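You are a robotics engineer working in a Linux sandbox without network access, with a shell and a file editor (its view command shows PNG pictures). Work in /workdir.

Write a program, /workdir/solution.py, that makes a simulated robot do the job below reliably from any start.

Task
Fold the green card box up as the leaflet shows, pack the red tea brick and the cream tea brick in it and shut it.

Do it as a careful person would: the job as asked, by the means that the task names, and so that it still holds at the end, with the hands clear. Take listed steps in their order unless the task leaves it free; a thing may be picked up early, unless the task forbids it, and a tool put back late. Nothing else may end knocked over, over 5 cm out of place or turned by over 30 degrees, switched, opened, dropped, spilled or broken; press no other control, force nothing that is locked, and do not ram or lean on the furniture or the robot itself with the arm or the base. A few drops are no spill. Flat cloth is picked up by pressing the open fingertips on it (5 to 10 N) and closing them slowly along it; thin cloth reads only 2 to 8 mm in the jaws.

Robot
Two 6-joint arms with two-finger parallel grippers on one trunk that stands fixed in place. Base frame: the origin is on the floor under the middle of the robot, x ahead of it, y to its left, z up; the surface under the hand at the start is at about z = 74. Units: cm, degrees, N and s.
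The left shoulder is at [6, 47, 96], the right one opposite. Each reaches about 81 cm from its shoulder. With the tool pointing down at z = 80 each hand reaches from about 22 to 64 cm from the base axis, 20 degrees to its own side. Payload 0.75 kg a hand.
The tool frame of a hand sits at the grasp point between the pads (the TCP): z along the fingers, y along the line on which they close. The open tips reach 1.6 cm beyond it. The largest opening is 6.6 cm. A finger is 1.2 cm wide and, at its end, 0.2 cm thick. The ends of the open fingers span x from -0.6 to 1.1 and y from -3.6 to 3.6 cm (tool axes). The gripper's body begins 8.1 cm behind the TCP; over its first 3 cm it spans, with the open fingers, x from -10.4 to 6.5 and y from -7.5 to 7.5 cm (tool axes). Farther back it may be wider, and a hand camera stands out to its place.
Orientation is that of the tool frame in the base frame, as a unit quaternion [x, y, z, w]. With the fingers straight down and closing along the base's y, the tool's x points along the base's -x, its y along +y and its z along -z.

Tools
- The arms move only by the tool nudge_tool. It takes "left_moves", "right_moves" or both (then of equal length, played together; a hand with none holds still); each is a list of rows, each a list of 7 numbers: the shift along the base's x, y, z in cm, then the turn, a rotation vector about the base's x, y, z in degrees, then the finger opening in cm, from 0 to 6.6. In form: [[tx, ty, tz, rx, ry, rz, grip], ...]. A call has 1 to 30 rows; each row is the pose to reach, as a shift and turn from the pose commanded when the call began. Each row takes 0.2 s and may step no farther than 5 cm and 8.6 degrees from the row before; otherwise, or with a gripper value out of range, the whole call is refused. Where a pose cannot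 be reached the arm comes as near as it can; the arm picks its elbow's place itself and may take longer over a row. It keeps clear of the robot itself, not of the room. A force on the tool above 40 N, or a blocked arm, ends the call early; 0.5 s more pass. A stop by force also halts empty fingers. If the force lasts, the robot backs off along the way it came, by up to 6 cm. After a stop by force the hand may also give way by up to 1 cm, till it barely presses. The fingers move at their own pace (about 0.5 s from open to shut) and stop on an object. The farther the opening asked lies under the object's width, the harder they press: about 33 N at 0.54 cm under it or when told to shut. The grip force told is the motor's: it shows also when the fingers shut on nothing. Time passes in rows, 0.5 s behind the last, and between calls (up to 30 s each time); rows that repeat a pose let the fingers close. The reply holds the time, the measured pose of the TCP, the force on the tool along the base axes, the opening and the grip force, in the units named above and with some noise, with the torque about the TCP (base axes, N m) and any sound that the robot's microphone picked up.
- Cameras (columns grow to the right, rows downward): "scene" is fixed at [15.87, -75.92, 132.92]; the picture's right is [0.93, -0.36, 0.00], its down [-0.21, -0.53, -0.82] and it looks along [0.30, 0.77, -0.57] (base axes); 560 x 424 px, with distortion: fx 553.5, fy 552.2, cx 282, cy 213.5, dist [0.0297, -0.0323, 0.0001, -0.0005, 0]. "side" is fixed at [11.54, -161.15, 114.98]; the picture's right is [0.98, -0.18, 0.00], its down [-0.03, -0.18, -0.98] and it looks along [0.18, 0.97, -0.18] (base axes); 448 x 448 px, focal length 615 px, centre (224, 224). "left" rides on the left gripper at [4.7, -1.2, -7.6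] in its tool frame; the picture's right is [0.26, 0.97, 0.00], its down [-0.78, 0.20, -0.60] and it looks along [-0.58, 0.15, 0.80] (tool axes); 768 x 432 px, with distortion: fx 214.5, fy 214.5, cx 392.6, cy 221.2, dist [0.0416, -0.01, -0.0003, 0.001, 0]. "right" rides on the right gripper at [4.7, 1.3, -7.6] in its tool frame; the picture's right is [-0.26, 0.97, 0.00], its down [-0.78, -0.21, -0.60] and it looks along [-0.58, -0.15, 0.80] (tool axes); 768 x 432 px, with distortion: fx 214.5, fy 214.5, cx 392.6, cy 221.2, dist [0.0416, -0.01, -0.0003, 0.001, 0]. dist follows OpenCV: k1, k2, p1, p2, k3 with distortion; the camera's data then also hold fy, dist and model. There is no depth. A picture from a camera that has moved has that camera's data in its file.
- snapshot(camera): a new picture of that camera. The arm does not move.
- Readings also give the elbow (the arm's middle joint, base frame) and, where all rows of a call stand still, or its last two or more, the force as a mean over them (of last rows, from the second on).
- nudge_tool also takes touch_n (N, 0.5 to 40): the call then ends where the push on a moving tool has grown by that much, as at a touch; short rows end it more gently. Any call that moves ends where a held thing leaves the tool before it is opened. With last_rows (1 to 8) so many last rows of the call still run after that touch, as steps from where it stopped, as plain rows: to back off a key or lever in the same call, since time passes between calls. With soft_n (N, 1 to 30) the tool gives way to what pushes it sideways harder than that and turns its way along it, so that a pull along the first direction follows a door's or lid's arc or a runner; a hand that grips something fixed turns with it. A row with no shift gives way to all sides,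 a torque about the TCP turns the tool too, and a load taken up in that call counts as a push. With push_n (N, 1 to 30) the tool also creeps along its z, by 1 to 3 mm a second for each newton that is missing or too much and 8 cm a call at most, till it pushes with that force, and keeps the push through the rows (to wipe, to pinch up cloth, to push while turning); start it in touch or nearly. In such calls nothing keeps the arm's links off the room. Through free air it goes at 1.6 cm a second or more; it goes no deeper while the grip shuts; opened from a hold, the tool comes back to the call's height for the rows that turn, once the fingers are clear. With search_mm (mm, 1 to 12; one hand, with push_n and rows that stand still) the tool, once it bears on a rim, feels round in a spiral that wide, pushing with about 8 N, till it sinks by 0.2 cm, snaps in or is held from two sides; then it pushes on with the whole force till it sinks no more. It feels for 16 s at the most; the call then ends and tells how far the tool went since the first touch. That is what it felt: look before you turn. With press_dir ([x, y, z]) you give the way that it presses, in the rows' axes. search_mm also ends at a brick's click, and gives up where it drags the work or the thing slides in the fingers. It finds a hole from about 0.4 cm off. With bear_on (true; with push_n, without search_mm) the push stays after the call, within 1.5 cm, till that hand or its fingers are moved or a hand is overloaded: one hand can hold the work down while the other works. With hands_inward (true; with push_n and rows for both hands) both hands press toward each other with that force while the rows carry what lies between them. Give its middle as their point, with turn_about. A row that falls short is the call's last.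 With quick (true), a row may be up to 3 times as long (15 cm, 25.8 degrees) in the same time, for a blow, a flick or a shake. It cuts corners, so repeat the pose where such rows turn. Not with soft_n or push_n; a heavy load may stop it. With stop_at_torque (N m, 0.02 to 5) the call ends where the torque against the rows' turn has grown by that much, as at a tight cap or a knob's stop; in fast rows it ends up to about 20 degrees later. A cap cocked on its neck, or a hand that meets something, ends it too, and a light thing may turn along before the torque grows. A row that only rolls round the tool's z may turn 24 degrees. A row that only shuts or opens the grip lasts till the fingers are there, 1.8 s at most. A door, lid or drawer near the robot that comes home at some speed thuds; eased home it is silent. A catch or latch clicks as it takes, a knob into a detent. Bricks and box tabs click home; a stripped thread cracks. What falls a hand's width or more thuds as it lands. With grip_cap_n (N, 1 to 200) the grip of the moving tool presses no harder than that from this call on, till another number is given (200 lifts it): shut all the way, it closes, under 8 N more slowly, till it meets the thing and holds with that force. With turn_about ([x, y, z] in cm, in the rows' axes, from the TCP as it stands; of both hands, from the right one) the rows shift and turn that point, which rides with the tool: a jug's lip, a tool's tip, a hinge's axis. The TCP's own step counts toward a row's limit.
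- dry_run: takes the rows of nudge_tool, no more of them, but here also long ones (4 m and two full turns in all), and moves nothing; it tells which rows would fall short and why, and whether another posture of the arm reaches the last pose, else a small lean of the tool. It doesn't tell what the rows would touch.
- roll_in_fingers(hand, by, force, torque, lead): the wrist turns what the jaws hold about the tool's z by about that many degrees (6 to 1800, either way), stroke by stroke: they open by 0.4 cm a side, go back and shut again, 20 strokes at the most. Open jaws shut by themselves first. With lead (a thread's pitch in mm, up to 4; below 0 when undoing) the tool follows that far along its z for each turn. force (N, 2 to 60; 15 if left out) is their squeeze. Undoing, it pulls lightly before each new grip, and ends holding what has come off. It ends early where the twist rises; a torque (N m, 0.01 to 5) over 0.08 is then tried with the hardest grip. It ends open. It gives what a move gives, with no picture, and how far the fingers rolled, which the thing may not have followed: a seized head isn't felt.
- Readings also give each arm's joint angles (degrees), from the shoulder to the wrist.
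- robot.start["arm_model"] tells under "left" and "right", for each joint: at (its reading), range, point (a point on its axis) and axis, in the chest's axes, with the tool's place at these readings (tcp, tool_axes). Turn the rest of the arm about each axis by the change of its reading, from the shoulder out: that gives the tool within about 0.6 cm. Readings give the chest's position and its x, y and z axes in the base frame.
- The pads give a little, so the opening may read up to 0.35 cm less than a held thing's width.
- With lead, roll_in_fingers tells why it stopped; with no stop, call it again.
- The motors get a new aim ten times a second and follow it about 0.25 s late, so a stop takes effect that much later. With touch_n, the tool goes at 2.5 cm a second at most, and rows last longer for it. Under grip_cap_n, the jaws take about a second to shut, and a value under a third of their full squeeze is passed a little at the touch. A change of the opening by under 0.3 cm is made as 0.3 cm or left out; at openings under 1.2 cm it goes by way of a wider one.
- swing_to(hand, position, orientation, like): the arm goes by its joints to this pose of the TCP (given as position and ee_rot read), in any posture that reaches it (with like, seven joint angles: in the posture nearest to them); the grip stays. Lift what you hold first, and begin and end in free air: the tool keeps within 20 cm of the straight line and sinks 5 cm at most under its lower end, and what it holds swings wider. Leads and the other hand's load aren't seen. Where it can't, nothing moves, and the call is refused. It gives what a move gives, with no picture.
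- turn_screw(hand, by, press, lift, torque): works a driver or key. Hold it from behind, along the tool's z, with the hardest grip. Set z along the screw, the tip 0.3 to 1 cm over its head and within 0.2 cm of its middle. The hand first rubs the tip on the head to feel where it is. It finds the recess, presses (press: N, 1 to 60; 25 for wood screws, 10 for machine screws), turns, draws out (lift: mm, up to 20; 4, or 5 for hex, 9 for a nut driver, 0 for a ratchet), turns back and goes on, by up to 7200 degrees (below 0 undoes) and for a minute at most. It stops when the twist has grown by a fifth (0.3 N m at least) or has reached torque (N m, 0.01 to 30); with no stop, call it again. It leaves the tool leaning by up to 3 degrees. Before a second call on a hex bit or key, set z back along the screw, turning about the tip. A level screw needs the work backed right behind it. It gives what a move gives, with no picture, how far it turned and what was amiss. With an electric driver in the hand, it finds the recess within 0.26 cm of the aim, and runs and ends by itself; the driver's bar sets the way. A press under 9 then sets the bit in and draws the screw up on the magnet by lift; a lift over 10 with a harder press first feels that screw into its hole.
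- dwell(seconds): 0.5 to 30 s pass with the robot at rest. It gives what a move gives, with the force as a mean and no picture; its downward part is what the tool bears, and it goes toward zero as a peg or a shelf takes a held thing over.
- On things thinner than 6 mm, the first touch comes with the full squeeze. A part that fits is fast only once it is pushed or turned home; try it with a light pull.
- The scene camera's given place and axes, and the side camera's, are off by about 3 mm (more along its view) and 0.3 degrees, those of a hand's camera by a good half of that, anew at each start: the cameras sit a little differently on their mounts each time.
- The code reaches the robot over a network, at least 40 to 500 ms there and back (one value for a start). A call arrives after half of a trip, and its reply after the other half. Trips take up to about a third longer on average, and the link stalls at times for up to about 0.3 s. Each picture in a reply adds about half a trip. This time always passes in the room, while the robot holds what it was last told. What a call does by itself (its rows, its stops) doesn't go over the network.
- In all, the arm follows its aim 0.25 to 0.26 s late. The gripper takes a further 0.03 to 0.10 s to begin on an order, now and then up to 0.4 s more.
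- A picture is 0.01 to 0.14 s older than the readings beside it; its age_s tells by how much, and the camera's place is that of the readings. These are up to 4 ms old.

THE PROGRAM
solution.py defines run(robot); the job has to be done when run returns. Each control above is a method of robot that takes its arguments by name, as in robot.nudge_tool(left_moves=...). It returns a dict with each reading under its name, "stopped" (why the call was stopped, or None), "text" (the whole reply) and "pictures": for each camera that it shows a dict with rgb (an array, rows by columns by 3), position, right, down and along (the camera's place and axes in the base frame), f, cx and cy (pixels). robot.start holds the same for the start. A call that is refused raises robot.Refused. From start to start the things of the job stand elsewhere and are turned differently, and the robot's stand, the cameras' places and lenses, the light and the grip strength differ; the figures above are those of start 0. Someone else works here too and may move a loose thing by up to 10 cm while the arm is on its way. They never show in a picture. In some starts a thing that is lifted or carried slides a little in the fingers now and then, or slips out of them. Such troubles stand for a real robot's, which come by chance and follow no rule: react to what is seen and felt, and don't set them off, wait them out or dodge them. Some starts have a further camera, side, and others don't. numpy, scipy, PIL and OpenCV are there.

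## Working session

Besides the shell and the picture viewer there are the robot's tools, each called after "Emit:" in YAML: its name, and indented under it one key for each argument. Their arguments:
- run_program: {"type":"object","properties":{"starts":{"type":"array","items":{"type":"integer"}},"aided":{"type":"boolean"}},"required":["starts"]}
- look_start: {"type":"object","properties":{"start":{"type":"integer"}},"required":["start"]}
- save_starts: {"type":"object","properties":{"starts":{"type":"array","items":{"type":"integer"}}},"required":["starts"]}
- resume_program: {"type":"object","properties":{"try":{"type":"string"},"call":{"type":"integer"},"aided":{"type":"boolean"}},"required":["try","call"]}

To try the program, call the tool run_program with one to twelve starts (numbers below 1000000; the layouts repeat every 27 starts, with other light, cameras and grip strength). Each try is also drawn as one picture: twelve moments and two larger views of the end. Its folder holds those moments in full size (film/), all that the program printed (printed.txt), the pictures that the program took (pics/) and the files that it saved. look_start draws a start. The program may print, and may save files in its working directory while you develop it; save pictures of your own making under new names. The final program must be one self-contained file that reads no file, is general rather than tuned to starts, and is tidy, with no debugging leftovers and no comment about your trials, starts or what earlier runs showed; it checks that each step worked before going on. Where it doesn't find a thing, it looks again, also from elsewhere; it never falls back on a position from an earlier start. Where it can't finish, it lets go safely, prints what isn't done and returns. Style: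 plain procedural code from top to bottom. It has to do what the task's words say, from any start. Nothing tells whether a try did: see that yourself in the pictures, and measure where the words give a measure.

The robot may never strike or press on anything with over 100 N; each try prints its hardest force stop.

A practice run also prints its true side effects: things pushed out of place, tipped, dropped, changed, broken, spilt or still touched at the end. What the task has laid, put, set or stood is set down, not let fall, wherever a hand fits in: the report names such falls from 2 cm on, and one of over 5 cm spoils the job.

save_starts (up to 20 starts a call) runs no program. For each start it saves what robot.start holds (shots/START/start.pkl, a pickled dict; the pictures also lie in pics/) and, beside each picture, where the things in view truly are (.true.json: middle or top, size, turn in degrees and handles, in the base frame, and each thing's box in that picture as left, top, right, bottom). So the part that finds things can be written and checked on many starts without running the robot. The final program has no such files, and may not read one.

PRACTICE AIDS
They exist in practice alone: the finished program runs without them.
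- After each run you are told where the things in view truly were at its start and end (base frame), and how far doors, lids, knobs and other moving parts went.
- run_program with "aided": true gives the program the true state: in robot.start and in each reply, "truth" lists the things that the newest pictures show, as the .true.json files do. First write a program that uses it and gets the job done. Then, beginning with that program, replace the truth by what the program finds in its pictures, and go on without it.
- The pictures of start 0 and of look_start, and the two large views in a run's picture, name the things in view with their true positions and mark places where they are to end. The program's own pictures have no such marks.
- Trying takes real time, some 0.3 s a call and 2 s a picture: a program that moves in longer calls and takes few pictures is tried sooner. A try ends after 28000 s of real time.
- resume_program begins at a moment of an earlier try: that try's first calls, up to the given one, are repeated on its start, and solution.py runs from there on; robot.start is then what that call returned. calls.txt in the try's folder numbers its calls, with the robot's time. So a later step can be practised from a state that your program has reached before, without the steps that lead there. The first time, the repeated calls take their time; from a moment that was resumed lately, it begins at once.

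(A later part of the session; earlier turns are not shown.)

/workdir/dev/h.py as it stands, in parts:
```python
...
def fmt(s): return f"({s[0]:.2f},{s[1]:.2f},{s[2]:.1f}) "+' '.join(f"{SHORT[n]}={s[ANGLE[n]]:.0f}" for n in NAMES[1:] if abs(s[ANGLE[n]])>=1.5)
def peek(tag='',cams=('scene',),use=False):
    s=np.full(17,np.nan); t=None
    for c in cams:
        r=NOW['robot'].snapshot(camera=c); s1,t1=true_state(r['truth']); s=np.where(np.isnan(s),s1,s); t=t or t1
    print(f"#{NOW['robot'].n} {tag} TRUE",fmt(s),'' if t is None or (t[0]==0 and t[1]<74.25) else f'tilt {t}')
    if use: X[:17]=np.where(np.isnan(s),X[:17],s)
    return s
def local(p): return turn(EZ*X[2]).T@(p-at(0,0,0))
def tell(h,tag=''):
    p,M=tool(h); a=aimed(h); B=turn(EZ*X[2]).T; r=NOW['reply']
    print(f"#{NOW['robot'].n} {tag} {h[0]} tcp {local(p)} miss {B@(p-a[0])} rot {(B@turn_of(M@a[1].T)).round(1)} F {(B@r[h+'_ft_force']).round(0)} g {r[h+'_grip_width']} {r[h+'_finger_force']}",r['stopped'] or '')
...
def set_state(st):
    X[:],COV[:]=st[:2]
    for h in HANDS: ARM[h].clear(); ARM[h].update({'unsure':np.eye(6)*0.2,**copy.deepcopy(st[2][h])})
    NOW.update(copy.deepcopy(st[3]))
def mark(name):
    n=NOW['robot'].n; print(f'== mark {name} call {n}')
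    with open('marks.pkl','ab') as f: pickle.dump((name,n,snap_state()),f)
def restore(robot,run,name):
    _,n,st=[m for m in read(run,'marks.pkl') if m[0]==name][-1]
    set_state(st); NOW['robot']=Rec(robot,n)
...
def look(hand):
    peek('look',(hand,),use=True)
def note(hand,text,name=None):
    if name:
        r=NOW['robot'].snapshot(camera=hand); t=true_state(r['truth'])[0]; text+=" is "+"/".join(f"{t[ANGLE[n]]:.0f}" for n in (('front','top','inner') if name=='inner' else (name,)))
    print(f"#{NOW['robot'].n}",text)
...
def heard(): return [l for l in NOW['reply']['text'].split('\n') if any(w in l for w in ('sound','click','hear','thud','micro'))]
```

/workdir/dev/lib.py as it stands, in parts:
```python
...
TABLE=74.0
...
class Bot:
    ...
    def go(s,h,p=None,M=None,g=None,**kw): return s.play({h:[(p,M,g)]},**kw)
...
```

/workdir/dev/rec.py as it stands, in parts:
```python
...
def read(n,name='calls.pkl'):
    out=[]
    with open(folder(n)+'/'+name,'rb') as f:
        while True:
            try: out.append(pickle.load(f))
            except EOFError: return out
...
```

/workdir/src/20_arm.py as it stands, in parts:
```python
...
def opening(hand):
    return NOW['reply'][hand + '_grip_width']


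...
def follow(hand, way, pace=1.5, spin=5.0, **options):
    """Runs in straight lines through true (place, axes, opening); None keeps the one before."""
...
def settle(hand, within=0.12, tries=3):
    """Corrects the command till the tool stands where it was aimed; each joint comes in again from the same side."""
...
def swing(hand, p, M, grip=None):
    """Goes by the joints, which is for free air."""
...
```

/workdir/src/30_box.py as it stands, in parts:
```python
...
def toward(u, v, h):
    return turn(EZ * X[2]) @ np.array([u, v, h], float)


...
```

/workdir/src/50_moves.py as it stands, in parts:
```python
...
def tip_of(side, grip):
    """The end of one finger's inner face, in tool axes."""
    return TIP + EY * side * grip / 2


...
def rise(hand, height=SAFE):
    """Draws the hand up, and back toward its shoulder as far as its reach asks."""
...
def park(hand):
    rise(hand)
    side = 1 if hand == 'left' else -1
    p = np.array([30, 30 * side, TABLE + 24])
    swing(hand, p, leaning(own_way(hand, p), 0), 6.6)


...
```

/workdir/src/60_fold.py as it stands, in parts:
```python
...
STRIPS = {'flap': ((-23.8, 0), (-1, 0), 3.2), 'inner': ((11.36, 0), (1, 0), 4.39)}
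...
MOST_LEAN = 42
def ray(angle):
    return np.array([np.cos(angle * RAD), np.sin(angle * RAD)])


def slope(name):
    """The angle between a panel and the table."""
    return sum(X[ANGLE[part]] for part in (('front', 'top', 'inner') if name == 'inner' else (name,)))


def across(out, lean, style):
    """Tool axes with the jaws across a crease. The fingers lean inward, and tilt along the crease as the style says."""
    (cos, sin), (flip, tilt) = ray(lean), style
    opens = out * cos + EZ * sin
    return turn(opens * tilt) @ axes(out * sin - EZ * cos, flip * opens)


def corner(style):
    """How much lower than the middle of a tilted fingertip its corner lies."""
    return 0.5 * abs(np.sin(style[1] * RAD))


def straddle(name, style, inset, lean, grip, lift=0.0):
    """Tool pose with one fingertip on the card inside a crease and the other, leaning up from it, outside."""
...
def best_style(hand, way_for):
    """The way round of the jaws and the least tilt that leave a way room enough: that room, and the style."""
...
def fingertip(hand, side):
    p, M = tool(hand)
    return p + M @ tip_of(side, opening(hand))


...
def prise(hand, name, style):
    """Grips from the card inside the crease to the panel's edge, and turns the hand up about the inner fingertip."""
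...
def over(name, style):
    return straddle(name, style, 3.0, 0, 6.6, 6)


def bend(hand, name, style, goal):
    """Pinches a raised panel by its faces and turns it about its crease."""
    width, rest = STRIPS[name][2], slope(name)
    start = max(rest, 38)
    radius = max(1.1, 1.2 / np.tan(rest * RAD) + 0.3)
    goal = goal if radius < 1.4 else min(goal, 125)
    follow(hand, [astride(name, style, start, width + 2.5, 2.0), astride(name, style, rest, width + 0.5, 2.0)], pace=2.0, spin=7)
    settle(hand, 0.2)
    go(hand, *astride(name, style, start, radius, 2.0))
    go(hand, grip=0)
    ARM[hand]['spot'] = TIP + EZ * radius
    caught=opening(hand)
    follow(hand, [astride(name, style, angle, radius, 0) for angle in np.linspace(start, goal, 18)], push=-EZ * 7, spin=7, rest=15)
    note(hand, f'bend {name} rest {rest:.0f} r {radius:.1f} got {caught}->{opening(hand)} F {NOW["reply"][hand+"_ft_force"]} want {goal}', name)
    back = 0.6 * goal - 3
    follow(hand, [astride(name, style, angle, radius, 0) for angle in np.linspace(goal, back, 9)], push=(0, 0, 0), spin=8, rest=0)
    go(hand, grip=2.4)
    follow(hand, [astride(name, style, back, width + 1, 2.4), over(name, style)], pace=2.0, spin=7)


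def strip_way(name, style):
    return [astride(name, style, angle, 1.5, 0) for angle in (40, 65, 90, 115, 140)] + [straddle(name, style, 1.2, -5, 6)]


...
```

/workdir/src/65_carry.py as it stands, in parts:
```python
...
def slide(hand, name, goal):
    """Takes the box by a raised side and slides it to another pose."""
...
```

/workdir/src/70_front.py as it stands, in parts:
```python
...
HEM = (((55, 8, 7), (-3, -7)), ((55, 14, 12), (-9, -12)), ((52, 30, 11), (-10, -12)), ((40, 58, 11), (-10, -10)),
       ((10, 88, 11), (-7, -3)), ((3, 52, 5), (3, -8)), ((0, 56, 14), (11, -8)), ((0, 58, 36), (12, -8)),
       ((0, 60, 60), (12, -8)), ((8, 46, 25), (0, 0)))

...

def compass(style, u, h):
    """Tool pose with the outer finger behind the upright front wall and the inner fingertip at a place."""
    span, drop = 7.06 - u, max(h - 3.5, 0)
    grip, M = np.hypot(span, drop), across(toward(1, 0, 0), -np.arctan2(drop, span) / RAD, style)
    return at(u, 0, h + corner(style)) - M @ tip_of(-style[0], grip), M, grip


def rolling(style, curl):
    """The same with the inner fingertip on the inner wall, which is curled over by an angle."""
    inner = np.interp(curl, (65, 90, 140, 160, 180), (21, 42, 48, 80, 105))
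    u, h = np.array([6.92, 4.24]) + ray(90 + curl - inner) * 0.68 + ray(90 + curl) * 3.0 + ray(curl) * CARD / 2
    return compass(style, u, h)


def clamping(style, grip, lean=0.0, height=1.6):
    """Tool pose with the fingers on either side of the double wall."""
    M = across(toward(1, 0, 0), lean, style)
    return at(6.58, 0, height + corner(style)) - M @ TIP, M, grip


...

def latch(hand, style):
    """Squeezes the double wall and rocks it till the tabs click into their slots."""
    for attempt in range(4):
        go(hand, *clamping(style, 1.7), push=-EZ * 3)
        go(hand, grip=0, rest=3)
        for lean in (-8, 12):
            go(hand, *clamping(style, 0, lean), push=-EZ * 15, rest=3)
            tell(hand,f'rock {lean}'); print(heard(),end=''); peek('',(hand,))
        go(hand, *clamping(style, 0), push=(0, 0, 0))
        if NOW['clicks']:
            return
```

View /workdir/v1.png

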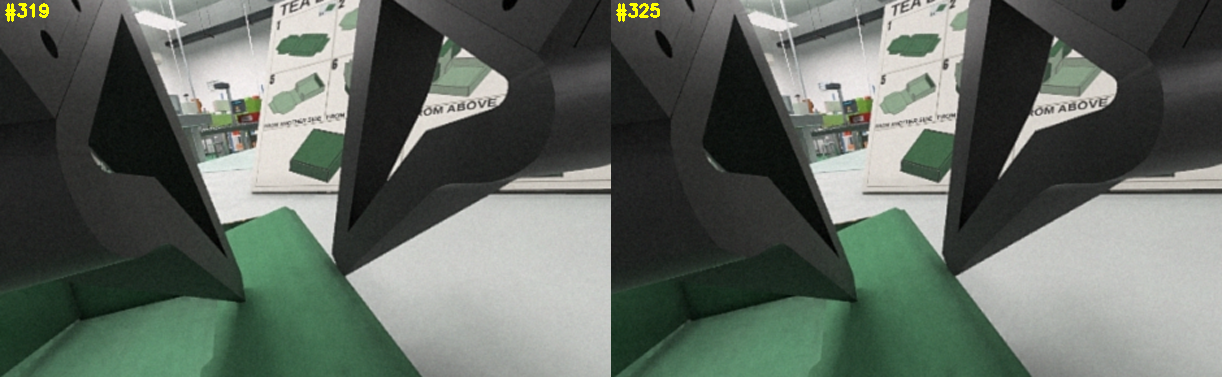

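```bash
cd /workdir && python - <<'E'
p='src/70_front.py'; s=open(p).read()
i=s.index('def compass'); j=s.index('def rolling')
s=s[:i]+'''def compass(style, u, h):
    """Tool pose with the inner fingertip at a place and the outer one, lower down, behind the upright front wall."""
    span, drop = 7.15 - u, max(h - np.interp(h, (1.9, 3.0, 4.8, 7.0), (1.3, 1.6, 2.7, 3.5)), 0)
    grip, M = np.hypot(span, drop), across(toward(1, 0, 0), -np.arctan2(drop, span) / RAD, style)
    return at(u, 0, h + corner(style)) - M @ tip_of(-style[0], grip), M, grip


'''+s[j:]
open(p,'w').write(s)
E
```

```text
(no output)
```

Emit:
resume_program:
  try: "runs/052_start20"
  call: 309
  aided: true

```text
start 20: the program ran to its end; ended at 612 s after 47 calls; force stops 0; side effects: none; picture: runs/054_start20/film.png
truly, at the start (base frame, cm): green card box middle [40.9, 8.6, 74.1], turned 14.0 degrees; tea brick middle [40.4, -22.4, 74.8], turned -54.0 degrees; green card box inside top [40.9, 8.8, 74.3], turned 14.0 degrees; tea brick middle [54.5, -25.3, 74.8], turned -113.0 degrees; green card box inner wall middle [44.2, -4.7, 74.1], turned to 0.0 degrees (shut 90.0, open 0.0); green card box left side middle [31.5, 6.4, 74.1], turned to 0.0 degrees (shut 90.0, open 0.0); green card box left front ear middle [33.7, -2.5, 74.1], turned to -0.0 degrees (shut 90.0, open 0.0); green card box wall top middle [43.6, -2.4, 74.1], turned to -0.0 degrees (shut 90.0, open 0.0); green card box left back ear middle [29.4, 15.0, 74.1], turned to 0.0 degrees (shut 90.0, open 0.0); green card box front wall middle [43.1, -0.1, 74.1], turned to -0.0 degrees (shut 90.0, open 0.0); green card box back wall middle [38.8, 17.4, 74.1], turned to -0.0 degrees (shut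 90.0, open 0.0); green card box left lid wing middle [28.3, 23.8, 74.1], turned to 0.0 degrees (shut 90.0, open 0.0); green card box right front ear middle [52.5, 2.1, 74.1], turned to -0.0 degrees (shut 90.0, open 0.0); green card box lid middle [36.8, 25.6, 74.1], turned to 0.0 degrees (shut 90.0, open 0.0); green card box right side middle [50.4, 10.9, 74.1], turned to 0.0 degrees (shut 90.0, open 0.0); green card box right back ear middle [48.3, 19.6, 74.1], turned to 0.0 degrees (shut 90.0, open 0.0)
truly, at the end (base frame, cm): green card box middle [41.9, 11.2, 74.2], turned 37.0 degrees; tea brick middle [40.4, -22.4, 74.8], turned -54.0 degrees; green card box inside top [41.8, 11.3, 74.3], turned 37.0 degrees; tea brick middle [54.5, -25.3, 74.8], turned -113.0 degrees; green card box inner wall middle [46.4, 5.3, 78.6], turned to 64.6 degrees (shut 90.0, open 0.0); green card box wall top middle [47.6, 3.7, 77.7], turned to 46.8 degrees (shut 90.0, open 0.0); green card box front wall middle [46.9, 4.7, 75.8], turned to 51.6 degrees (shut 90.0, open 0.0); green card box left front ear middle [41.8, 2.3, 76.5], turned to 80.4 degrees (shut 90.0, open 0.0); green card box right front ear middle [50.5, 8.9, 76.6], turned to 79.9 degrees (shut 90.0, open 0.0); green card box left side middle [35.6, 6.4, 76.2], turned to 81.5 degrees (shut 90.0, open 0.0); green card box right back ear middle [42.2, 20.3, 76.5], turned to 77.2 degrees (shut 90.0, open 0.0); green card box right side middle [48.3, 16.0, 76.2], turned to 80.9 degrees (shut 90.0, open 0.0); green card box back wall middle [36.5, 18.4, 74.2], turned to 0.1 degrees (shut 90.0, open 0.0); green card box lid middle [31.4, 25.1, 74.2], turned to -0.1 degrees (shut 90.0, open 0.0); green card box left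 back ear middle [33.1, 13.4, 76.5], turned to 78.0 degrees (shut 90.0, open 0.0); green card box right lid wing middle [38.2, 30.6, 74.2], turned to 0.1 degrees (shut 90.0, open 0.0)
truly, parts that move: green card box inner wall turns from 90 (shut) to 0 (open) degrees: 0 at the start, 0 to 111.8 on the way, 64.6 at the end; green card box left side turns from 90 (shut) to 0 (open) degrees: 0 at the start, 0 to 88.8 on the way, 81.5 at the end; green card box left front ear turns from 90 (shut) to 0 (open) degrees: -0 at the start, -0 to 99.1 on the way, 80.4 at the end; green card box wall top turns from 90 (shut) to 0 (open) degrees: -0 at the start, -0 to 87 on the way, 46.8 at the end; green card box left back ear turns from 90 (shut) to 0 (open) degrees: 0 at the start, 0 to 78.5 on the way, 78 at the end; green card box front wall turns from 90 (shut) to 0 (open) degrees: -0 at the start, -0 to 92.1 on the way, 51.6 at the end; green card box back wall turns from 90 (shut) to 0 (open) degrees: -0 at the start, -0.7 to 0.4 on the way, 0.1 at the end; green card box left lid wing turns from 90 (shut) to 0 (open) degrees: 0 at the start, 0 to 0 on the way, 0 at the end
3.83 -0.69  1.43] [] #319  TRUE (41.84,10.84,-56.2) front=87 top=83 inner=59 s+=88 fe+=89 be+=78 s-=88 fe-=89 be-=78 
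#320 150 r tcp [ 6.47 -1.01  2.44] miss [ 0.29 -0.38 -0.99] rot [-1.1 -0.6 -0.8] F [ 2. -5.  2.] g 2.57 2.3 
    [ 4.94 -0.39  1.  ] [] #321  TRUE (42.24,10.70,-55.9) front=88 top=87 inner=67 s+=89 fe+=89 be+=78 s-=89 fe-=89 be-=78 
#323 172 r tcp [ 6.85 -0.88  2.47] miss [ 0.26 -0.26 -0.81] rot [-1.1 -0.6 -1. ] F [ 2. -6.  2.] g 1.4 0.1 
    [ 6.01 -0.27  0.87] [] #324  TRUE (42.30,10.84,-55.6) front=89 top=71 inner=104 s+=89 fe+=90 be+=78 s-=89 fe-=90 be-=78 
== mark rolled call 324
#327 rock -8 r tcp [ 6.82 -1.12  2.41] miss [ 0.01 -0.49 -1.1 ] rot [-1.3 -0.6  0.3] F [-1.  5.  8.] g 0.86 21.1 
[]#328  TRUE (41.76,10.90,-53.7) front=90 top=73 inner=108 s+=88 fe+=90 be+=77 s-=88 fe-=90 be-=78 tilt (7, 75.0)
#329 rock 12 r tcp [ 6.43 -1.12  2.29] miss [ 0.19 -0.5  -1.2 ] rot [-1.3  1.3 -1.6] F [ 2. -7. 12.] g 1.09 29.6 
[]#330  TRUE (41.72,10.90,-53.8) front=91 top=79 inner=102 s+=88 fe+=90 be+=77 s-=88 fe-=90 be-=78 
#334 rock -8 r tcp [ 7.05 -0.92  2.68] miss [ 0.24 -0.3  -0.83] rot [-1.1 -0.6  0.2] F [-2.  5. 10.] g 0.82 33.1 
[]#335  TRUE (42.02,10.86,-53.8) front=90 top=72 inner=108 s+=88 fe+=90 be+=77 s-=88 fe-=90 be-=78 tilt (7, 75.0)
#336 rock 12 r tcp [ 6.61 -0.94  2.56] miss [ 0.37 -0.31 -0.93] rot [-1.   1.6 -1.6] F [ 3. -3. 12.] g 1.05 32.7 
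[]#337  TRUE (42.02,10.90,-54.1) front=91 top=78 inner=103 s+=88 fe+=90 be+=77 s-=88 fe-=90 be-=78 
#341 rock -8 r tcp [ 7.06 -1.14  2.58] miss [ 0.24 -0.51 -0.92] rot [-1.2 -0.7  0.3] F [-1.  3. 10.] g 0.82 33.2 
[]#342  TRUE (41.84,10.70,-53.7) front=90 top=72 inner=108 s+=88 fe+=90 be+=77 s-=88 fe-=90 be-=78 tilt (7, 75.0)
#343 rock 12 r tcp [ 6.58 -1.03  2.46] miss [ 0.35 -0.4  -1.03] rot [-1.1  1.4 -1.7] F [ 4. -7. 13.] g 1.09 32.6 
[]#344  TRUE (41.84,10.84,-53.4) front=91 top=78 inner=103 s+=88 fe+=90 be+=77 s-=88 fe-=90 be-=78 
#348 rock -8 r tcp [ 7.09 -1.02  2.72] miss [ 0.28 -0.4  -0.79] rot [-1.  -0.4  0.2] F [-2.  4. 10.] g 0.82 33.2 
[]#349  TRUE (41.92,10.78,-53.4) front=90 top=71 inner=109 s+=88 fe+=90 be+=77 s-=88 fe-=90 be-=78 tilt (7, 75.0)
#350 rock 12 r tcp [ 6.57 -1.03  2.6 ] miss [ 0.34 -0.4  -0.89] rot [-1.1  1.3 -1.4] F [ 3. -5. 12.] g 1.09 33.0 
[]#351  TRUE (41.90,10.84,-53.6) front=91 top=77 inner=103 s+=88 fe+=90 be+=77 s-=88 fe-=90 be-=78 
#356 open TRUE (41.90,11.20,-52.8) front=52 top=47 inner=65 s+=81 fe+=80 be+=77 s-=82 fe-=80 be-=78 
== mark front call 356
```

```bash
cd /workdir && python - <<'E'
p='src/70_front.py'; s=open(p).read()
i=s.index('def latch')
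s=s[:i]+'''def latch(hand, style):
    """Squeezes the double wall and strokes the inner one down till the tabs click into their slots."""
    heard_before = NOW['clicks']
    for squeeze in (16, 22, 200, 13, 19):
        go(hand, *clamping(style, 1.7, -3, 2.4), push=(0, 0, 0))
        go(hand, grip=0, grip_cap_n=squeeze, rest=3)
        tell(hand,f'sq {squeeze}'); print(heard(),end=''); peek('',(hand,))
        go(hand, *clamping(style, 0, 0, 2.2), push=-EZ * 14, rest=0)
        go(hand, *clamping(style, 0, 18, 1.2), push=-EZ * 19, spin=3)
        tell(hand,f'stroke'); print(heard(),end=''); peek('',(hand,))
        go(hand, grip=1.7, grip_cap_n=200, push=(0, 0, 0))
        if NOW['clicks'] > heard_before:
            return True
    return False
'''
s=s.replace("((10, 88, 11), (-7, -3)), ((3, 52, 5), (3, -8)), ((0, 56, 14), (11, -8)), ((0, 58, 36), (12, -8)),\n       ((0, 60, 60), (12, -8)), ((8, 46, 25), (0, 0)))","((6, 106, 10), (-7, -3)), ((3, 60, 5), (3, -8)), ((0, 64, 14), (11, -7)), ((0, 68, 32), (13, -7)),\n       ((0, 70, 52), (13, -7)), ((8, 54, 21), (0, 0)))")
open(p,'w').write(s)
E
cat > solution.py <<'E'
import sys; sys.path.insert(0,'/workdir/dev')
from h import *
def run(robot):
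    restore(robot,54,324); hand=h='right'; style=(-1,32)
    latch(h,style)
    go(h,grip=3.5); go(h,*clamping(style,3.5,0,8));  peek('open',(h,'scene'),use=True); mark('front')
E
```

```text
(no output)
```

Emit:
resume_program:
  try: "runs/054_start20"
  call: 324
  aided: true

```text
start 20: the program crashed; ended at 569 s after 0 calls; force stops 0; side effects: none; picture: runs/055_start20/film.png
truly, at the start (base frame, cm): green card box middle [40.9, 8.6, 74.1], turned 14.0 degrees; tea brick middle [40.4, -22.4, 74.8], turned -54.0 degrees; green card box inside top [40.9, 8.8, 74.3], turned 14.0 degrees; tea brick middle [54.5, -25.3, 74.8], turned -113.0 degrees; green card box inner wall middle [44.2, -4.7, 74.1], turned to 0.0 degrees (shut 90.0, open 0.0); green card box left side middle [31.5, 6.4, 74.1], turned to 0.0 degrees (shut 90.0, open 0.0); green card box left front ear middle [33.7, -2.5, 74.1], turned to -0.0 degrees (shut 90.0, open 0.0); green card box wall top middle [43.6, -2.4, 74.1], turned to -0.0 degrees (shut 90.0, open 0.0); green card box left back ear middle [29.4, 15.0, 74.1], turned to 0.0 degrees (shut 90.0, open 0.0); green card box front wall middle [43.1, -0.1, 74.1], turned to -0.0 degrees (shut 90.0, open 0.0); green card box back wall middle [38.8, 17.4, 74.1], turned to -0.0 degrees (shut 90.0, open 0.0); green card box left lid wing middle [28.3, 23.8, 74.1], turned to 0.0 degrees (shut 90.0, open 0.0); green card box right front ear middle [52.5, 2.1, 74.1], turned to -0.0 degrees (shut 90.0, open 0.0); green card box lid middle [36.8, 25.6, 74.1], turned to 0.0 degrees (shut 90.0, open 0.0); green card box right side middle [50.4, 10.9, 74.1], turned to 0.0 degrees (shut 90.0, open 0.0); green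 card box right back ear middle [48.3, 19.6, 74.1], turned to 0.0 degrees (shut 90.0, open 0.0)
truly, at the end (base frame, cm): green card box middle [42.3, 10.8, 74.2], turned 34.0 degrees; tea brick middle [40.4, -22.4, 74.8], turned -54.0 degrees; green card box inside top [42.2, 11.0, 74.3], turned 34.0 degrees; tea brick middle [54.5, -25.3, 74.8], turned -113.0 degrees; green card box inner wall middle [45.7, 5.8, 76.5], turned to 104.5 degrees (shut 90.0, open 0.0); green card box front wall middle [46.2, 5.1, 76.2], turned to 89.3 degrees (shut 90.0, open 0.0); green card box wall top middle [46.0, 5.4, 78.4], turned to 70.8 degrees (shut 90.0, open 0.0); green card box left front ear middle [41.8, 2.5, 76.3], turned to 89.5 degrees (shut 90.0, open 0.0); green card box right front ear middle [50.2, 8.3, 76.3], turned to 89.5 degrees (shut 90.0, open 0.0); green card box left side middle [35.9, 6.5, 76.2], turned to 88.6 degrees (shut 90.0, open 0.0); green card box right side middle [48.6, 15.2, 76.2], turned to 88.6 degrees (shut 90.0, open 0.0); green card box right back ear middle [42.8, 19.7, 76.2], turned to 77.5 degrees (shut 90.0, open 0.0); green card box left back ear middle [33.8, 13.6, 76.2], turned to 78.4 degrees (shut 90.0, open 0.0); green card box back wall middle [37.2, 18.3, 74.2], turned to -0.1 degrees (shut 90.0, open 0.0); green card box lid middle [32.5, 25.2, 74.2], turned to 0.1 degrees (shut 90.0, open 0.0); green card box right lid wing middle [39.5, 30.4, 74.2], turned to 0.1 degrees (shut 90.0, open 0.0)
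truly, parts that move: green card box inner wall turns from 90 (shut) to 0 (open) degrees: 0 at the start, 0 to 104.5 on the way, 104.5 at the end; green card box left side turns from 90 (shut) to 0 (open) degrees: 0 at the start, 0 to 88.8 on the way, 88.6 at the end; green card box left front ear turns from 90 (shut) to 0 (open) degrees: -0 at the start, -0 to 99.1 on the way, 89.5 at the end; green card box wall top turns from 90 (shut) to 0 (open) degrees: -0 at the start, -0 to 87 on the way, 70.8 at the end; green card box left back ear turns from 90 (shut) to 0 (open) degrees: 0 at the start, 0 to 78.5 on the way, 78.4 at the end; green card box front wall turns from 90 (shut) to 0 (open) degrees: -0 at the start, -0 to 92.1 on the way, 89.3 at the end; green card box back wall turns from 90 (shut) to 0 (open) degrees: -0 at the start, -0.1 to 0.2 on the way, -0.1 at the end; green card box left lid wing turns from 90 (shut) to 0 (open) degrees: 0 at the start, 0 to 0 on the way, 0 at the end
Traceback (most recent call last):
  File "solution.py", line 4, in run
    restore(robot,54,324); hand=h='right'; style=(-1,32)
    ~~~~~~~^^^^^^^^^^^^^^
  File "/workdir/dev/h.py", line 48, in restore
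    _,n,st=[m for m in read(run,'marks.pkl') if m[0]==name][-1]
           ~~~~~~~~~~~~~~~~~~~~~~~~~~~~~~~~~~~~~~~~~~~~~~~~^^^^
IndexError: list index out of range
```

```bash
cd /workdir && python - <<'E'
p='dev/h.py'; s=open(p).read()
s=s.replace("""    _,n,st=[m for m in read(run,'marks.pkl') if m[0]==name][-1]
""","""    _,n,st=[m for m in read(run,'marks.pkl') if (m[0]==name if isinstance(name,str) else m[1]<=name)][-1]
    n=n if isinstance(name,str) else name
""")
open(p,'w').write(s)
E
```

```text
(no output)
```

Emit:
resume_program:
  try: "runs/054_start20"
  call: 324
  aided: true

```text
start 20: the program ran to its end; ended at 582 s after 11 calls; force stops 0; side effects: none; picture: runs/056_start20/film.png
truly, at the start (base frame, cm): green card box middle [40.9, 8.6, 74.1], turned 14.0 degrees; tea brick middle [40.4, -22.4, 74.8], turned -54.0 degrees; green card box inside top [40.9, 8.8, 74.3], turned 14.0 degrees; tea brick middle [54.5, -25.3, 74.8], turned -113.0 degrees; green card box inner wall middle [44.2, -4.7, 74.1], turned to 0.0 degrees (shut 90.0, open 0.0); green card box left side middle [31.5, 6.4, 74.1], turned to 0.0 degrees (shut 90.0, open 0.0); green card box left front ear middle [33.7, -2.5, 74.1], turned to -0.0 degrees (shut 90.0, open 0.0); green card box wall top middle [43.6, -2.4, 74.1], turned to -0.0 degrees (shut 90.0, open 0.0); green card box left back ear middle [29.4, 15.0, 74.1], turned to 0.0 degrees (shut 90.0, open 0.0); green card box front wall middle [43.1, -0.1, 74.1], turned to -0.0 degrees (shut 90.0, open 0.0); green card box back wall middle [38.8, 17.4, 74.1], turned to -0.0 degrees (shut 90.0, open 0.0); green card box left lid wing middle [28.3, 23.8, 74.1], turned to 0.0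 degrees (shut 90.0, open 0.0); green card box right front ear middle [52.5, 2.1, 74.1], turned to -0.0 degrees (shut 90.0, open 0.0); green card box lid middle [36.8, 25.6, 74.1], turned to 0.0 degrees (shut 90.0, open 0.0); green card box right side middle [50.4, 10.9, 74.1], turned to 0.0 degrees (shut 90.0, open 0.0); green card box right back ear middle [48.3, 19.6, 74.1], turned to 0.0 degrees (shut 90.0, open 0.0)
truly, at the end (base frame, cm): green card box middle [42.1, 11.2, 74.2], turned 37.0 degrees; tea brick middle [40.4, -22.4, 74.8], turned -54.0 degrees; green card box inside top [42.0, 11.3, 74.3], turned 37.0 degrees; tea brick middle [54.5, -25.3, 74.8], turned -113.0 degrees; green card box wall top middle [46.1, 5.9, 78.3], turned to 77.7 degrees (shut 90.0, open 0.0); green card box inner wall middle [45.8, 6.2, 76.4], turned to 101.0 degrees (shut 90.0, open 0.0); green card box front wall middle [46.3, 5.6, 76.2], turned to 89.4 degrees (shut 90.0, open 0.0); green card box left side middle [35.9, 6.6, 76.2], turned to 88.5 degrees (shut 90.0, open 0.0); green card box right side middle [48.3, 15.8, 76.2], turned to 88.5 degrees (shut 90.0, open 0.0); green card box right back ear middle [42.3, 20.1, 76.2], turned to 77.5 degrees (shut 90.0, open 0.0); green card box back wall middle [36.8, 18.4, 74.2], turned to -0.1 degrees (shut 90.0, open 0.0); green card box lid middle [31.7, 25.2, 74.2], turned to 0.0 degrees (shut 90.0, open 0.0); green card box left back ear middle [33.6, 13.6, 76.2], turned to 78.3 degrees (shut 90.0, open 0.0); green card box right lid wing middle [38.6, 30.6, 74.2], turned to 0.1 degrees (shut 90.0, open 0.0); green card box lid flap middle [27.0, 31.6, 74.2], turned to 0.0 degrees (shut 90.0, open 0.0); green card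 box left lid wing middle [24.6, 20.2, 74.2], turned to 0.1 degrees (shut 90.0, open 0.0)
truly, parts that move: green card box inner wall turns from 90 (shut) to 0 (open) degrees: 0 at the start, 0 to 109.3 on the way, 101 at the end; green card box left side turns from 90 (shut) to 0 (open) degrees: 0 at the start, 0 to 88.6 on the way, 88.5 at the end; green card box left front ear turns from 90 (shut) to 0 (open) degrees: -0 at the start, -0 to 90 on the way, 89.5 at the end; green card box wall top turns from 90 (shut) to 0 (open) degrees: -0 at the start, -0 to 79.5 on the way, 77.7 at the end; green card box left back ear turns from 90 (shut) to 0 (open) degrees: 0 at the start, 0 to 78.4 on the way, 78.3 at the end; green card box front wall turns from 90 (shut) to 0 (open) degrees: -0 at the start, -0 to 90.6 on the way, 89.4 at the end; green card box back wall turns from 90 (shut) to 0 (open) degrees: -0 at the start, -1 to 1.4 on the way, -0.1 at the end; green card box left lid wing turns from 90 (shut) to 0 (open) degrees: 0 at the start, 0 to 0.1 on the way, 0.1 at the end
#326 sq 16 r tcp [ 6.96 -0.56  4.09] miss [ 0.29  0.06 -0.24] rot [-0.5 -0.  -0.5] F [ 0. -1.  0.] g 0.86 17.5 
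[]#327  TRUE (42.28,10.88,-55.6) front=90 top=71 inner=109 s+=88 be+=78 s-=88 be-=78 tilt (2, 74.4)
#329 stroke r tcp [ 6.53 -0.45  3.73] miss [0.46 0.17 0.68] rot [ 0.3  0.6 -1.3] F [  6. -10.  24.] g 1.33 19.0 
['heard: click, click']#330  TRUE (42.10,10.88,-54.4) front=91 top=80 inner=101 s+=88 be+=78 s-=88 fe-=90 be-=78 
#335 open TRUE (42.12,11.24,-53.5) front=89 top=78 inner=101 s+=88 be+=78 s-=88 be-=78 
== mark front call 335
```

```bash
cd /workdir; python dev/show.py 56 right,scene 334 335 -s 1.2 -c 2; ls /workdir/*.png; python - <<'E'
import sys; sys.path.insert(0,'/workdir/dev')
from h import *
L=read(56)
for t in L[335][2]['truth']: 
    if 'brick' in t['name'] or 'inside' in t['name'] or t['name']=='green card box': print(t)
E
```

```text
[334, 335]
/workdir/v.png
/workdir/v1.png
{'name': 'green card box', 'centre': [42.1, 11.2, 74.2], 'size': [15.3, 13.8, 0.3], 'yaw': 37.0, 'tilt': 0, 'foot_top_z': [74.0, 74.3]}
{'name': 'tea brick', 'centre': [40.4, -22.4, 74.8], 'size': [9.0, 4.4, 1.7], 'yaw': -54.0, 'tilt': 0, 'foot_top_z': [74.0, 75.7]}
{'name': 'green card box inside', 'top': [42.0, 11.3, 74.3], 'size': [12.6, 10.1], 'yaw': 37.0}
{'name': 'tea brick', 'centre': [54.5, -25.3, 74.8], 'size': [9.0, 4.4, 1.7], 'yaw': -113.0, 'tilt': 0, 'foot_top_z': [74.0, 75.7]}
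```

View /workdir/v.png

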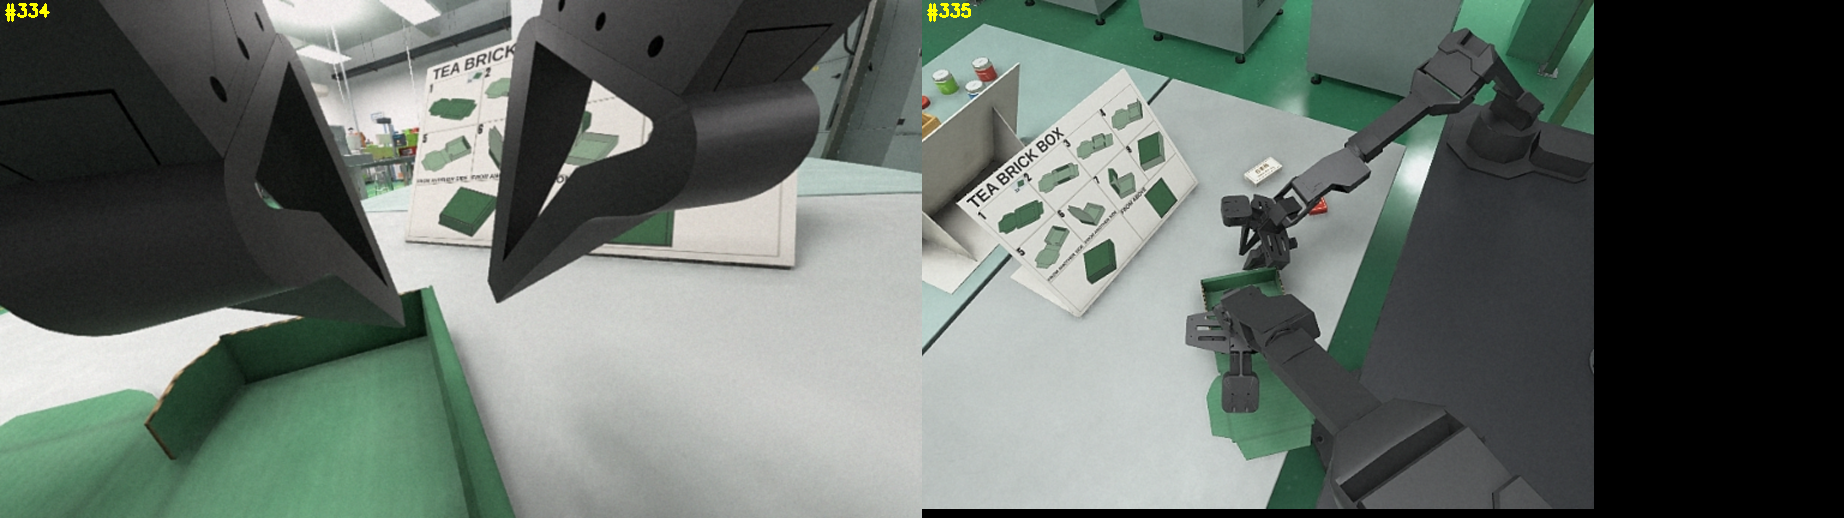

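```bash
cd /workdir && cat > dev/t11.py <<'E'
import sys; sys.path.insert(0,'/workdir/dev')
from h import *
set_state([m for m in read(56,'marks.pkl') if m[0]=='front'][-1][2])
print(fmt(X))
for pose in ((42.1,11.2,-53.5),(42,14,-62),(43,12,-58),(44,10,-58),(45,9,-62),(45,12,-50)):
    X[:3]=pose
    print(pose,[(n,np.round(best_style('left',lambda st:strip_way(n,st))[0],1),best_style('left',lambda st:strip_way(n,st))[1]) for n in ('wing+','wing-','flap')])
E
python dev/t11.py; grep -v "^==" runs/034_start20/printed.txt | cut -c1-150 | tail -22
```

```text
(42.12,11.24,-53.5) front=89 top=78 inner=101 s+=88 fe+=72 be+=78 s-=88 fe-=79 be-=78
(42.1, 11.2, -53.5) [('wing+', np.float64(0.9), (1, 0)), ('wing-', np.float64(-1.8), (-1, 0)), ('flap', np.float64(-1.0), (1, 25))]
(42, 14, -62) [('wing+', np.float64(0.9), (1, 0)), ('wing-', np.float64(-1.8), (-1, 0)), ('flap', np.float64(0.3), (1, 0))]
(43, 12, -58) [('wing+', np.float64(0.9), (1, 0)), ('wing-', np.float64(-1.8), (-1, 0)), ('flap', np.float64(0.3), (1, 10))]
(44, 10, -58) [('wing+', np.float64(0.9), (1, 0)), ('wing-', np.float64(-1.8), (-1, 0)), ('flap', np.float64(0.3), (1, 10))]
(45, 9, -62) [('wing+', np.float64(0.9), (1, 0)), ('wing-', np.float64(-1.7), (-1, -32)), ('flap', np.float64(0.9), (1, 0))]
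(45, 12, -50) [('wing+', np.float64(0.9), (1, 0)), ('wing-', np.float64(-1.7), (-1, -32)), ('flap', np.float64(-0.4), (1, 18))]
#178 prise wing- rest 0 a 1.2 lean -4.2 span 4.56 got (4.41, np.float64(-0.33))->1.83 f 0.0 is 1
#182 look TRUE (42.10,14.02,-62.4) s+=80 s-=80 
#193 prise wing- rest 1 a 1.3 lean -5.2 span 4.62 got (4.13, np.float64(-0.35))->2.92 f 12.7 is 48
#197 look TRUE (43.08,14.00,-63.5) s+=80 s-=80 w-=24 
#203 prise wing- rest 24 a 2.7 lean -1.4 span 5.77 got (5.46, np.float64(-0.13))->2.22 f 1.2 is 131
#207 look TRUE (43.26,14.00,-63.7) s+=80 s-=80 w-=70 
#213 bend wing- rest 70 r 1.1 got 0.2->0.2 F [-10.4, 1.7, 19.4] want 145 is 143
#217 look TRUE (43.44,13.84,-63.4) s+=80 s-=80 w-=83 
#220 look TRUE (43.44,13.84,-63.4) s+=80 s-=80 w-=83 
#234 prise wing+ rest 1 a 1.3 lean -2.8 span 4.63 got (4.76, np.float64(-0.24))->2.92 f 13.2 is 47
#238 look TRUE (43.14,13.50,-60.2) s+=80 w+=25 s-=80 w-=83 
#246 prise wing+ rest 25 a 2.8 lean -1.4 span 5.80 got (6.01, np.float64(-0.12))->2.03 f 0.1 is 143
#250 look TRUE (43.20,13.32,-59.5) s+=80 w+=74 s-=80 w-=83 
#256 bend wing+ rest 74 r 1.1 got 0.2->0.2 F [0.1, -0.6, 12.9] want 138 is 138
#260 look TRUE (42.98,13.34,-59.8) s+=80 w+=80 s-=80 w-=83 
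#263 look TRUE (42.98,13.34,-59.8) s+=80 w+=80 s-=80 w-=83 
#276 prise flap rest 1 a 1.2 lean -3.7 span 4.44 got (4.1, np.float64(-0.25))->3.24 f 6.5 is 47
#280 look TRUE (43.64,12.44,-59.9) flap=25 s+=80 w+=79 s-=80 w-=83 
#286 prise flap rest 25 a 2.8 lean -1.4 span 5.67 got (5.26, np.float64(-0.13))->1.95 f 0.0 is 132
#290 look TRUE (43.82,12.26,-59.8) flap=67 s+=80 w+=79 s-=80 w-=83 
#296 bend flap rest 67 r 1.1 got 0.2->0.2 F [-6.9, 6.1, 15.9] want 145 is 143
#300 look TRUE (43.56,12.32,-60.0) flap=83 s+=80 w+=79 s-=80 w-=83 
```

```bash
cd /workdir && python - <<'E'
p='src/60_fold.py'; s=open(p).read()
i=s.index('def bend(')
s=s[:i]+'''def bending(name, style, angle, back=0.0, lift=0.0):
    """Tool pose with one fingertip planted beyond a panel's reach and the other on its outer face."""
    width, (cos, sin) = STRIPS[name][2], ray(angle)
    inset, radius = width + 0.6, 0.62 * width
    span, height = inset + radius * cos + sin * CARD / 2 + back, radius * sin - (1 + cos) * CARD / 2
    return straddle(name, style, inset, np.arctan2(height, span) / RAD, min(np.hypot(span, height), 6.6), lift)


def bend(hand, name, style, goal):
    """Turns a raised panel on about its crease, well past upright, since it springs back."""
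    rest = slope(name)
    go(hand, *bending(name, style, rest, 1.0, 3.0), pace=2.0)
    settle(hand, 0.2)
    ARM[hand]['spot'] = tip_of(-style[0], 4)
    go(hand, *bending(name, style, rest, 1.0), push=-EZ * 3, rest=0)
    go(hand, push=-EZ * 11, rest=0)
    follow(hand, [bending(name, style, angle) for angle in np.linspace(rest, goal, 14)], push=-EZ * 18, rest=3)
    note(hand, f'bend {name} rest {rest:.0f} g {opening(hand)} f {NOW["reply"][hand+"_finger_force"]} tips {local(fingertip(hand,-style[0]))} {local(fingertip(hand,style[0]))} want {goal}', name)
    NOW['robot'].dwell(seconds=10)
    back = 0.6 * goal - 8
    follow(hand, [bending(name, style, angle) for angle in np.linspace(goal, back, 6)[1:]] + [bending(name, style, back, 1.0)],
           push=-EZ * 5, rest=0)
    go(hand, *bending(name, style, back, 1.0, 0.5), push=(0, 0, 0), rest=0)
    follow(hand, [bending(name, style, back, 1.0, 4.5), over(name, style)], pace=2.0, spin=7)


def strip_way(name, style):
    return [straddle(name, style, inset, lean, 5) for inset, lean in ((1.2, -5), (1.2, 20), (2.7, MOST_LEAN), (4.2, 30))]


def fold_strip(hand, name, goal, enough):
    """Bends a panel up to an angle, so that it springs back to no less than enough."""
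    style = best_style(hand, lambda style: strip_way(name, style))[1]
    rise(hand, TABLE + 9)
    swing(hand, *over(name, style))
    for attempt in range(5):
        look(hand)
        if slope(name) >= enough:
            return
        if slope(name) < 50:
            prise(hand, name, style)
        else:
            bend(hand, name, style, goal)
    print(f'the {name} is not folded')
'''
open(p,'w').write(s)
E
python dev/t11.py
cat > solution.py <<'E'
import sys; sys.path.insert(0,'/workdir/dev')
from h import *
def run(robot):
    restore(robot,56,335)
    park('right'); rise('left')
    slide('left','side+',np.array([43,13,-60.])); look('left'); mark('slid')
    for name,goal,enough in (('wing+',160,85),('wing-',160,85),('flap',175,95)):
        fold_strip('left',name,goal,enough); mark(name)
E
```

```text
(42.12,11.24,-53.5) front=89 top=78 inner=101 s+=88 fe+=72 be+=78 s-=88 fe-=79 be-=78
(42.1, 11.2, -53.5) [('wing+', np.float64(1.5), (1, 0)), ('wing-', np.float64(-0.0), (-1, -32)), ('flap', np.float64(1.3), (1, 10))]
(42, 14, -62) [('wing+', np.float64(1.5), (1, 0)), ('wing-', np.float64(0.5), (-1, -32)), ('flap', np.float64(1.5), (1, 0))]
(43, 12, -58) [('wing+', np.float64(1.5), (1, 0)), ('wing-', np.float64(0.7), (-1, -32)), ('flap', np.float64(1.5), (1, 0))]
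(44, 10, -58) [('wing+', np.float64(1.5), (1, 0)), ('wing-', np.float64(1.1), (-1, -18)), ('flap', np.float64(1.5), (1, 0))]
(45, 9, -62) [('wing+', np.float64(1.5), (1, 0)), ('wing-', np.float64(1.5), (-1, 0)), ('flap', np.float64(1.5), (1, 0))]
(45, 12, -50) [('wing+', np.float64(1.5), (1, 0)), ('wing-', np.float64(1.1), (-1, -18)), ('flap', np.float64(1.5), (1, 0))]
```

```bash
cd /workdir && sed -i "s/slide('left','side+',np.array(\[43,13,-60.\]))/slide('left','side-',np.array([45,9,-62.]))/" solution.py
```

```text
(no output)
```

Emit:
resume_program:
  try: "runs/056_start20"
  call: 335
  aided: true

```text
start 20: the program ran to its end; ended at 871 s after 170 calls; force stops 0; side effects: none; picture: runs/057_start20/film.png
truly, at the start (base frame, cm): green card box middle [40.9, 8.6, 74.1], turned 14.0 degrees; tea brick middle [40.4, -22.4, 74.8], turned -54.0 degrees; green card box inside top [40.9, 8.8, 74.3], turned 14.0 degrees; tea brick middle [54.5, -25.3, 74.8], turned -113.0 degrees; green card box inner wall middle [44.2, -4.7, 74.1], turned to 0.0 degrees (shut 90.0, open 0.0); green card box left side middle [31.5, 6.4, 74.1], turned to 0.0 degrees (shut 90.0, open 0.0); green card box left front ear middle [33.7, -2.5, 74.1], turned to -0.0 degrees (shut 90.0, open 0.0); green card box wall top middle [43.6, -2.4, 74.1], turned to -0.0 degrees (shut 90.0, open 0.0); green card box left back ear middle [29.4, 15.0, 74.1], turned to 0.0 degrees (shut 90.0, open 0.0); green card box front wall middle [43.1, -0.1, 74.1], turned to -0.0 degrees (shut 90.0, open 0.0); green card box back wall middle [38.8, 17.4, 74.1], turned to -0.0 degrees (shut 90.0, open 0.0); green card box left lid wing middle [28.3, 23.8, 74.1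], turned to 0.0 degrees (shut 90.0, open 0.0); green card box right front ear middle [52.5, 2.1, 74.1], turned to -0.0 degrees (shut 90.0, open 0.0); green card box lid middle [36.8, 25.6, 74.1], turned to 0.0 degrees (shut 90.0, open 0.0); green card box right side middle [50.4, 10.9, 74.1], turned to 0.0 degrees (shut 90.0, open 0.0); green card box right back ear middle [48.3, 19.6, 74.1], turned to 0.0 degrees (shut 90.0, open 0.0)
truly, at the end (base frame, cm): green card box middle [46.4, 7.1, 74.2], turned 30.0 degrees; tea brick middle [40.4, -22.4, 74.8], turned -54.0 degrees; green card box inside top [46.4, 7.2, 74.3], turned 30.0 degrees; tea brick middle [54.5, -25.3, 74.8], turned -113.0 degrees; green card box lid flap middle [34.6, 27.4, 75.7], turned to 101.0 degrees (shut 90.0, open 0.0); green card box lid middle [37.7, 22.1, 74.1], turned to 0.0 degrees (shut 90.0, open 0.0); green card box right lid wing middle [43.8, 26.0, 75.7], turned to 89.0 degrees (shut 90.0, open 0.0); green card box left lid wing middle [31.3, 18.7, 75.7], turned to 87.8 degrees (shut 90.0, open 0.0); green card box back wall middle [41.9, 14.8, 74.2], turned to -0.0 degrees (shut 90.0, open 0.0); green card box right back ear middle [47.6, 15.9, 76.2], turned to 77.3 degrees (shut 90.0, open 0.0); green card box left back ear middle [38.2, 10.4, 76.2], turned to 78.1 degrees (shut 90.0, open 0.0); green card box right side middle [53.1, 10.9, 76.2], turned to 88.4 degrees (shut 90.0, open 0.0); green card box left side middle [39.8, 3.2, 76.2], turned to 88.5 degrees (shut 90.0, open 0.0); green card box inner wall middle [49.6, 1.7, 76.4], turned to 101.0 degrees (shut 90.0, open 0.0); green card box wall top middle [49.8, 1.4, 78.3], turned to 77.8 degrees (shut 90.0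, open 0.0); green card box front wall middle [49.9, 1.1, 76.2], turned to 89.4 degrees (shut 90.0, open 0.0)
truly, parts that move: green card box inner wall turns from 90 (shut) to 0 (open) degrees: 0 at the start, 0 to 109.3 on the way, 101 at the end; green card box left side turns from 90 (shut) to 0 (open) degrees: 0 at the start, 0 to 88.6 on the way, 88.5 at the end; green card box left front ear turns from 90 (shut) to 0 (open) degrees: -0 at the start, -0 to 90 on the way, 89.5 at the end; green card box wall top turns from 90 (shut) to 0 (open) degrees: -0 at the start, -0 to 79.5 on the way, 77.8 at the end; green card box left back ear turns from 90 (shut) to 0 (open) degrees: 0 at the start, 0 to 78.4 on the way, 78.1 at the end; green card box front wall turns from 90 (shut) to 0 (open) degrees: -0 at the start, -0 to 90.6 on the way, 89.4 at the end; green card box back wall turns from 90 (shut) to 0 (open) degrees: -0 at the start, -1 to 1.4 on the way, -0 at the end; green card box left lid wing turns from 90 (shut) to 0 (open) degrees: 0 at the start, 0 to 147.3 on the way, 87.8 at the end
78 inner=101 s+=88 be+=78 s-=88 fe-=90 be-=78 
== mark slid call 346
#349 look TRUE (45.04,9.00,-62.0) top=78 inner=101 s+=88 fe+=90 be+=78 s-=88 be-=78 
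#364 prise wing+ rest 0 a 1.2 lean -2.7 span 4.56 got (4.52, np.float64(-0.24))->2.03 f 0.1 is 0
#368 look TRUE (45.24,9.00,-62.0) top=78 inner=101 s+=88 fe+=90 be+=78 s-=88 be-=78 
#381 prise wing+ rest 0 a 1.2 lean -2.9 span 4.57 got (4.56, np.float64(-0.25))->1.83 f 0.0 is 2
#385 look TRUE (45.30,9.04,-61.4) top=78 inner=101 s+=88 fe+=90 be+=78 w+=2 s-=88 be-=78 
#397 prise wing+ rest 2 a 1.3 lean -2.9 span 4.65 got (4.8, np.float64(-0.24))->3.12 f 2.2 is 48
#401 look TRUE (45.20,8.71,-59.5) top=78 inner=101 s+=88 fe+=90 be+=78 w+=26 s-=88 be-=78 
#410 prise wing+ rest 26 a 2.8 lean -1.4 span 5.80 got (5.62, np.float64(-0.15))->2.03 f 0.2 is 138
#414 look TRUE (45.20,8.64,-59.7) top=78 inner=101 s+=88 fe+=90 be+=78 w+=70 s-=88 be-=78 
#421 bend wing+ rest 70 g 2.3 f 0.1 tips [-18.54   3.56   0.35] [-18.53   5.73   1.11] want 160 is 149
the wing+ is not folded
== mark wing+ call 425
#428 look TRUE (44.97,8.42,-58.9) top=78 inner=101 s+=88 be+=78 w+=89 s-=88 fe-=90 be-=78 
#440 prise wing- rest 0 a 1.2 lean -3.2 span 4.56 got (4.37, np.float64(-0.26))->1.99 f 0.1 is 19
#444 look TRUE (45.07,8.47,-58.9) top=78 inner=101 s+=88 be+=77 w+=89 s-=88 fe-=90 be-=78 w-=19 
#451 prise wing- rest 19 a 2.4 lean -1.4 span 5.54 got (5.38, np.float64(-0.14))->2.38 f 0.8 is 123
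#455 look TRUE (45.21,8.47,-59.2) top=78 inner=101 s+=88 be+=77 w+=89 s-=88 fe-=90 be-=78 w-=62 
#460 bend wing- rest 62 g 2.15 f 2.6 tips [-18.68  -3.97   0.32] [-18.68  -6.     1.04] want 160 is 147
#465 look TRUE (45.50,8.44,-59.7) top=78 inner=101 s+=88 be+=77 w+=89 s-=88 fe-=90 be-=78 w-=88 
== mark wing- call 465
#468 look TRUE (45.50,8.44,-59.6) front=89 top=78 inner=101 s+=88 be+=77 w+=89 s-=88 be-=78 w-=88 
#480 prise flap rest 0 a 1.2 lean -3.4 span 4.41 got (4.1, np.float64(-0.24))->3.31 f 7.8 is 49
#484 look TRUE (46.10,7.44,-59.6) front=89 top=78 inner=101 flap=25 s+=88 be+=77 w+=89 s-=88 be-=78 w-=88 
#491 prise flap rest 25 a 2.8 lean -1.4 span 5.65 got (5.23, np.float64(-0.13))->1.72 f 2.7 is 132
#495 look TRUE (46.32,7.24,-59.8) front=89 top=78 inner=101 flap=68 s+=88 be+=77 w+=89 s-=88 be-=78 w-=88 
#500 bend flap rest 68 g 1.99 f 0.1 tips [-20.63  -0.17   0.31] [-22.61  -0.17   0.52] want 175 is 169
#505 look TRUE (46.44,7.06,-59.9) front=89 top=78 inner=101 flap=101 s+=88 be+=77 w+=89 s-=88 be-=78 w-=88 
== mark flap call 505
```

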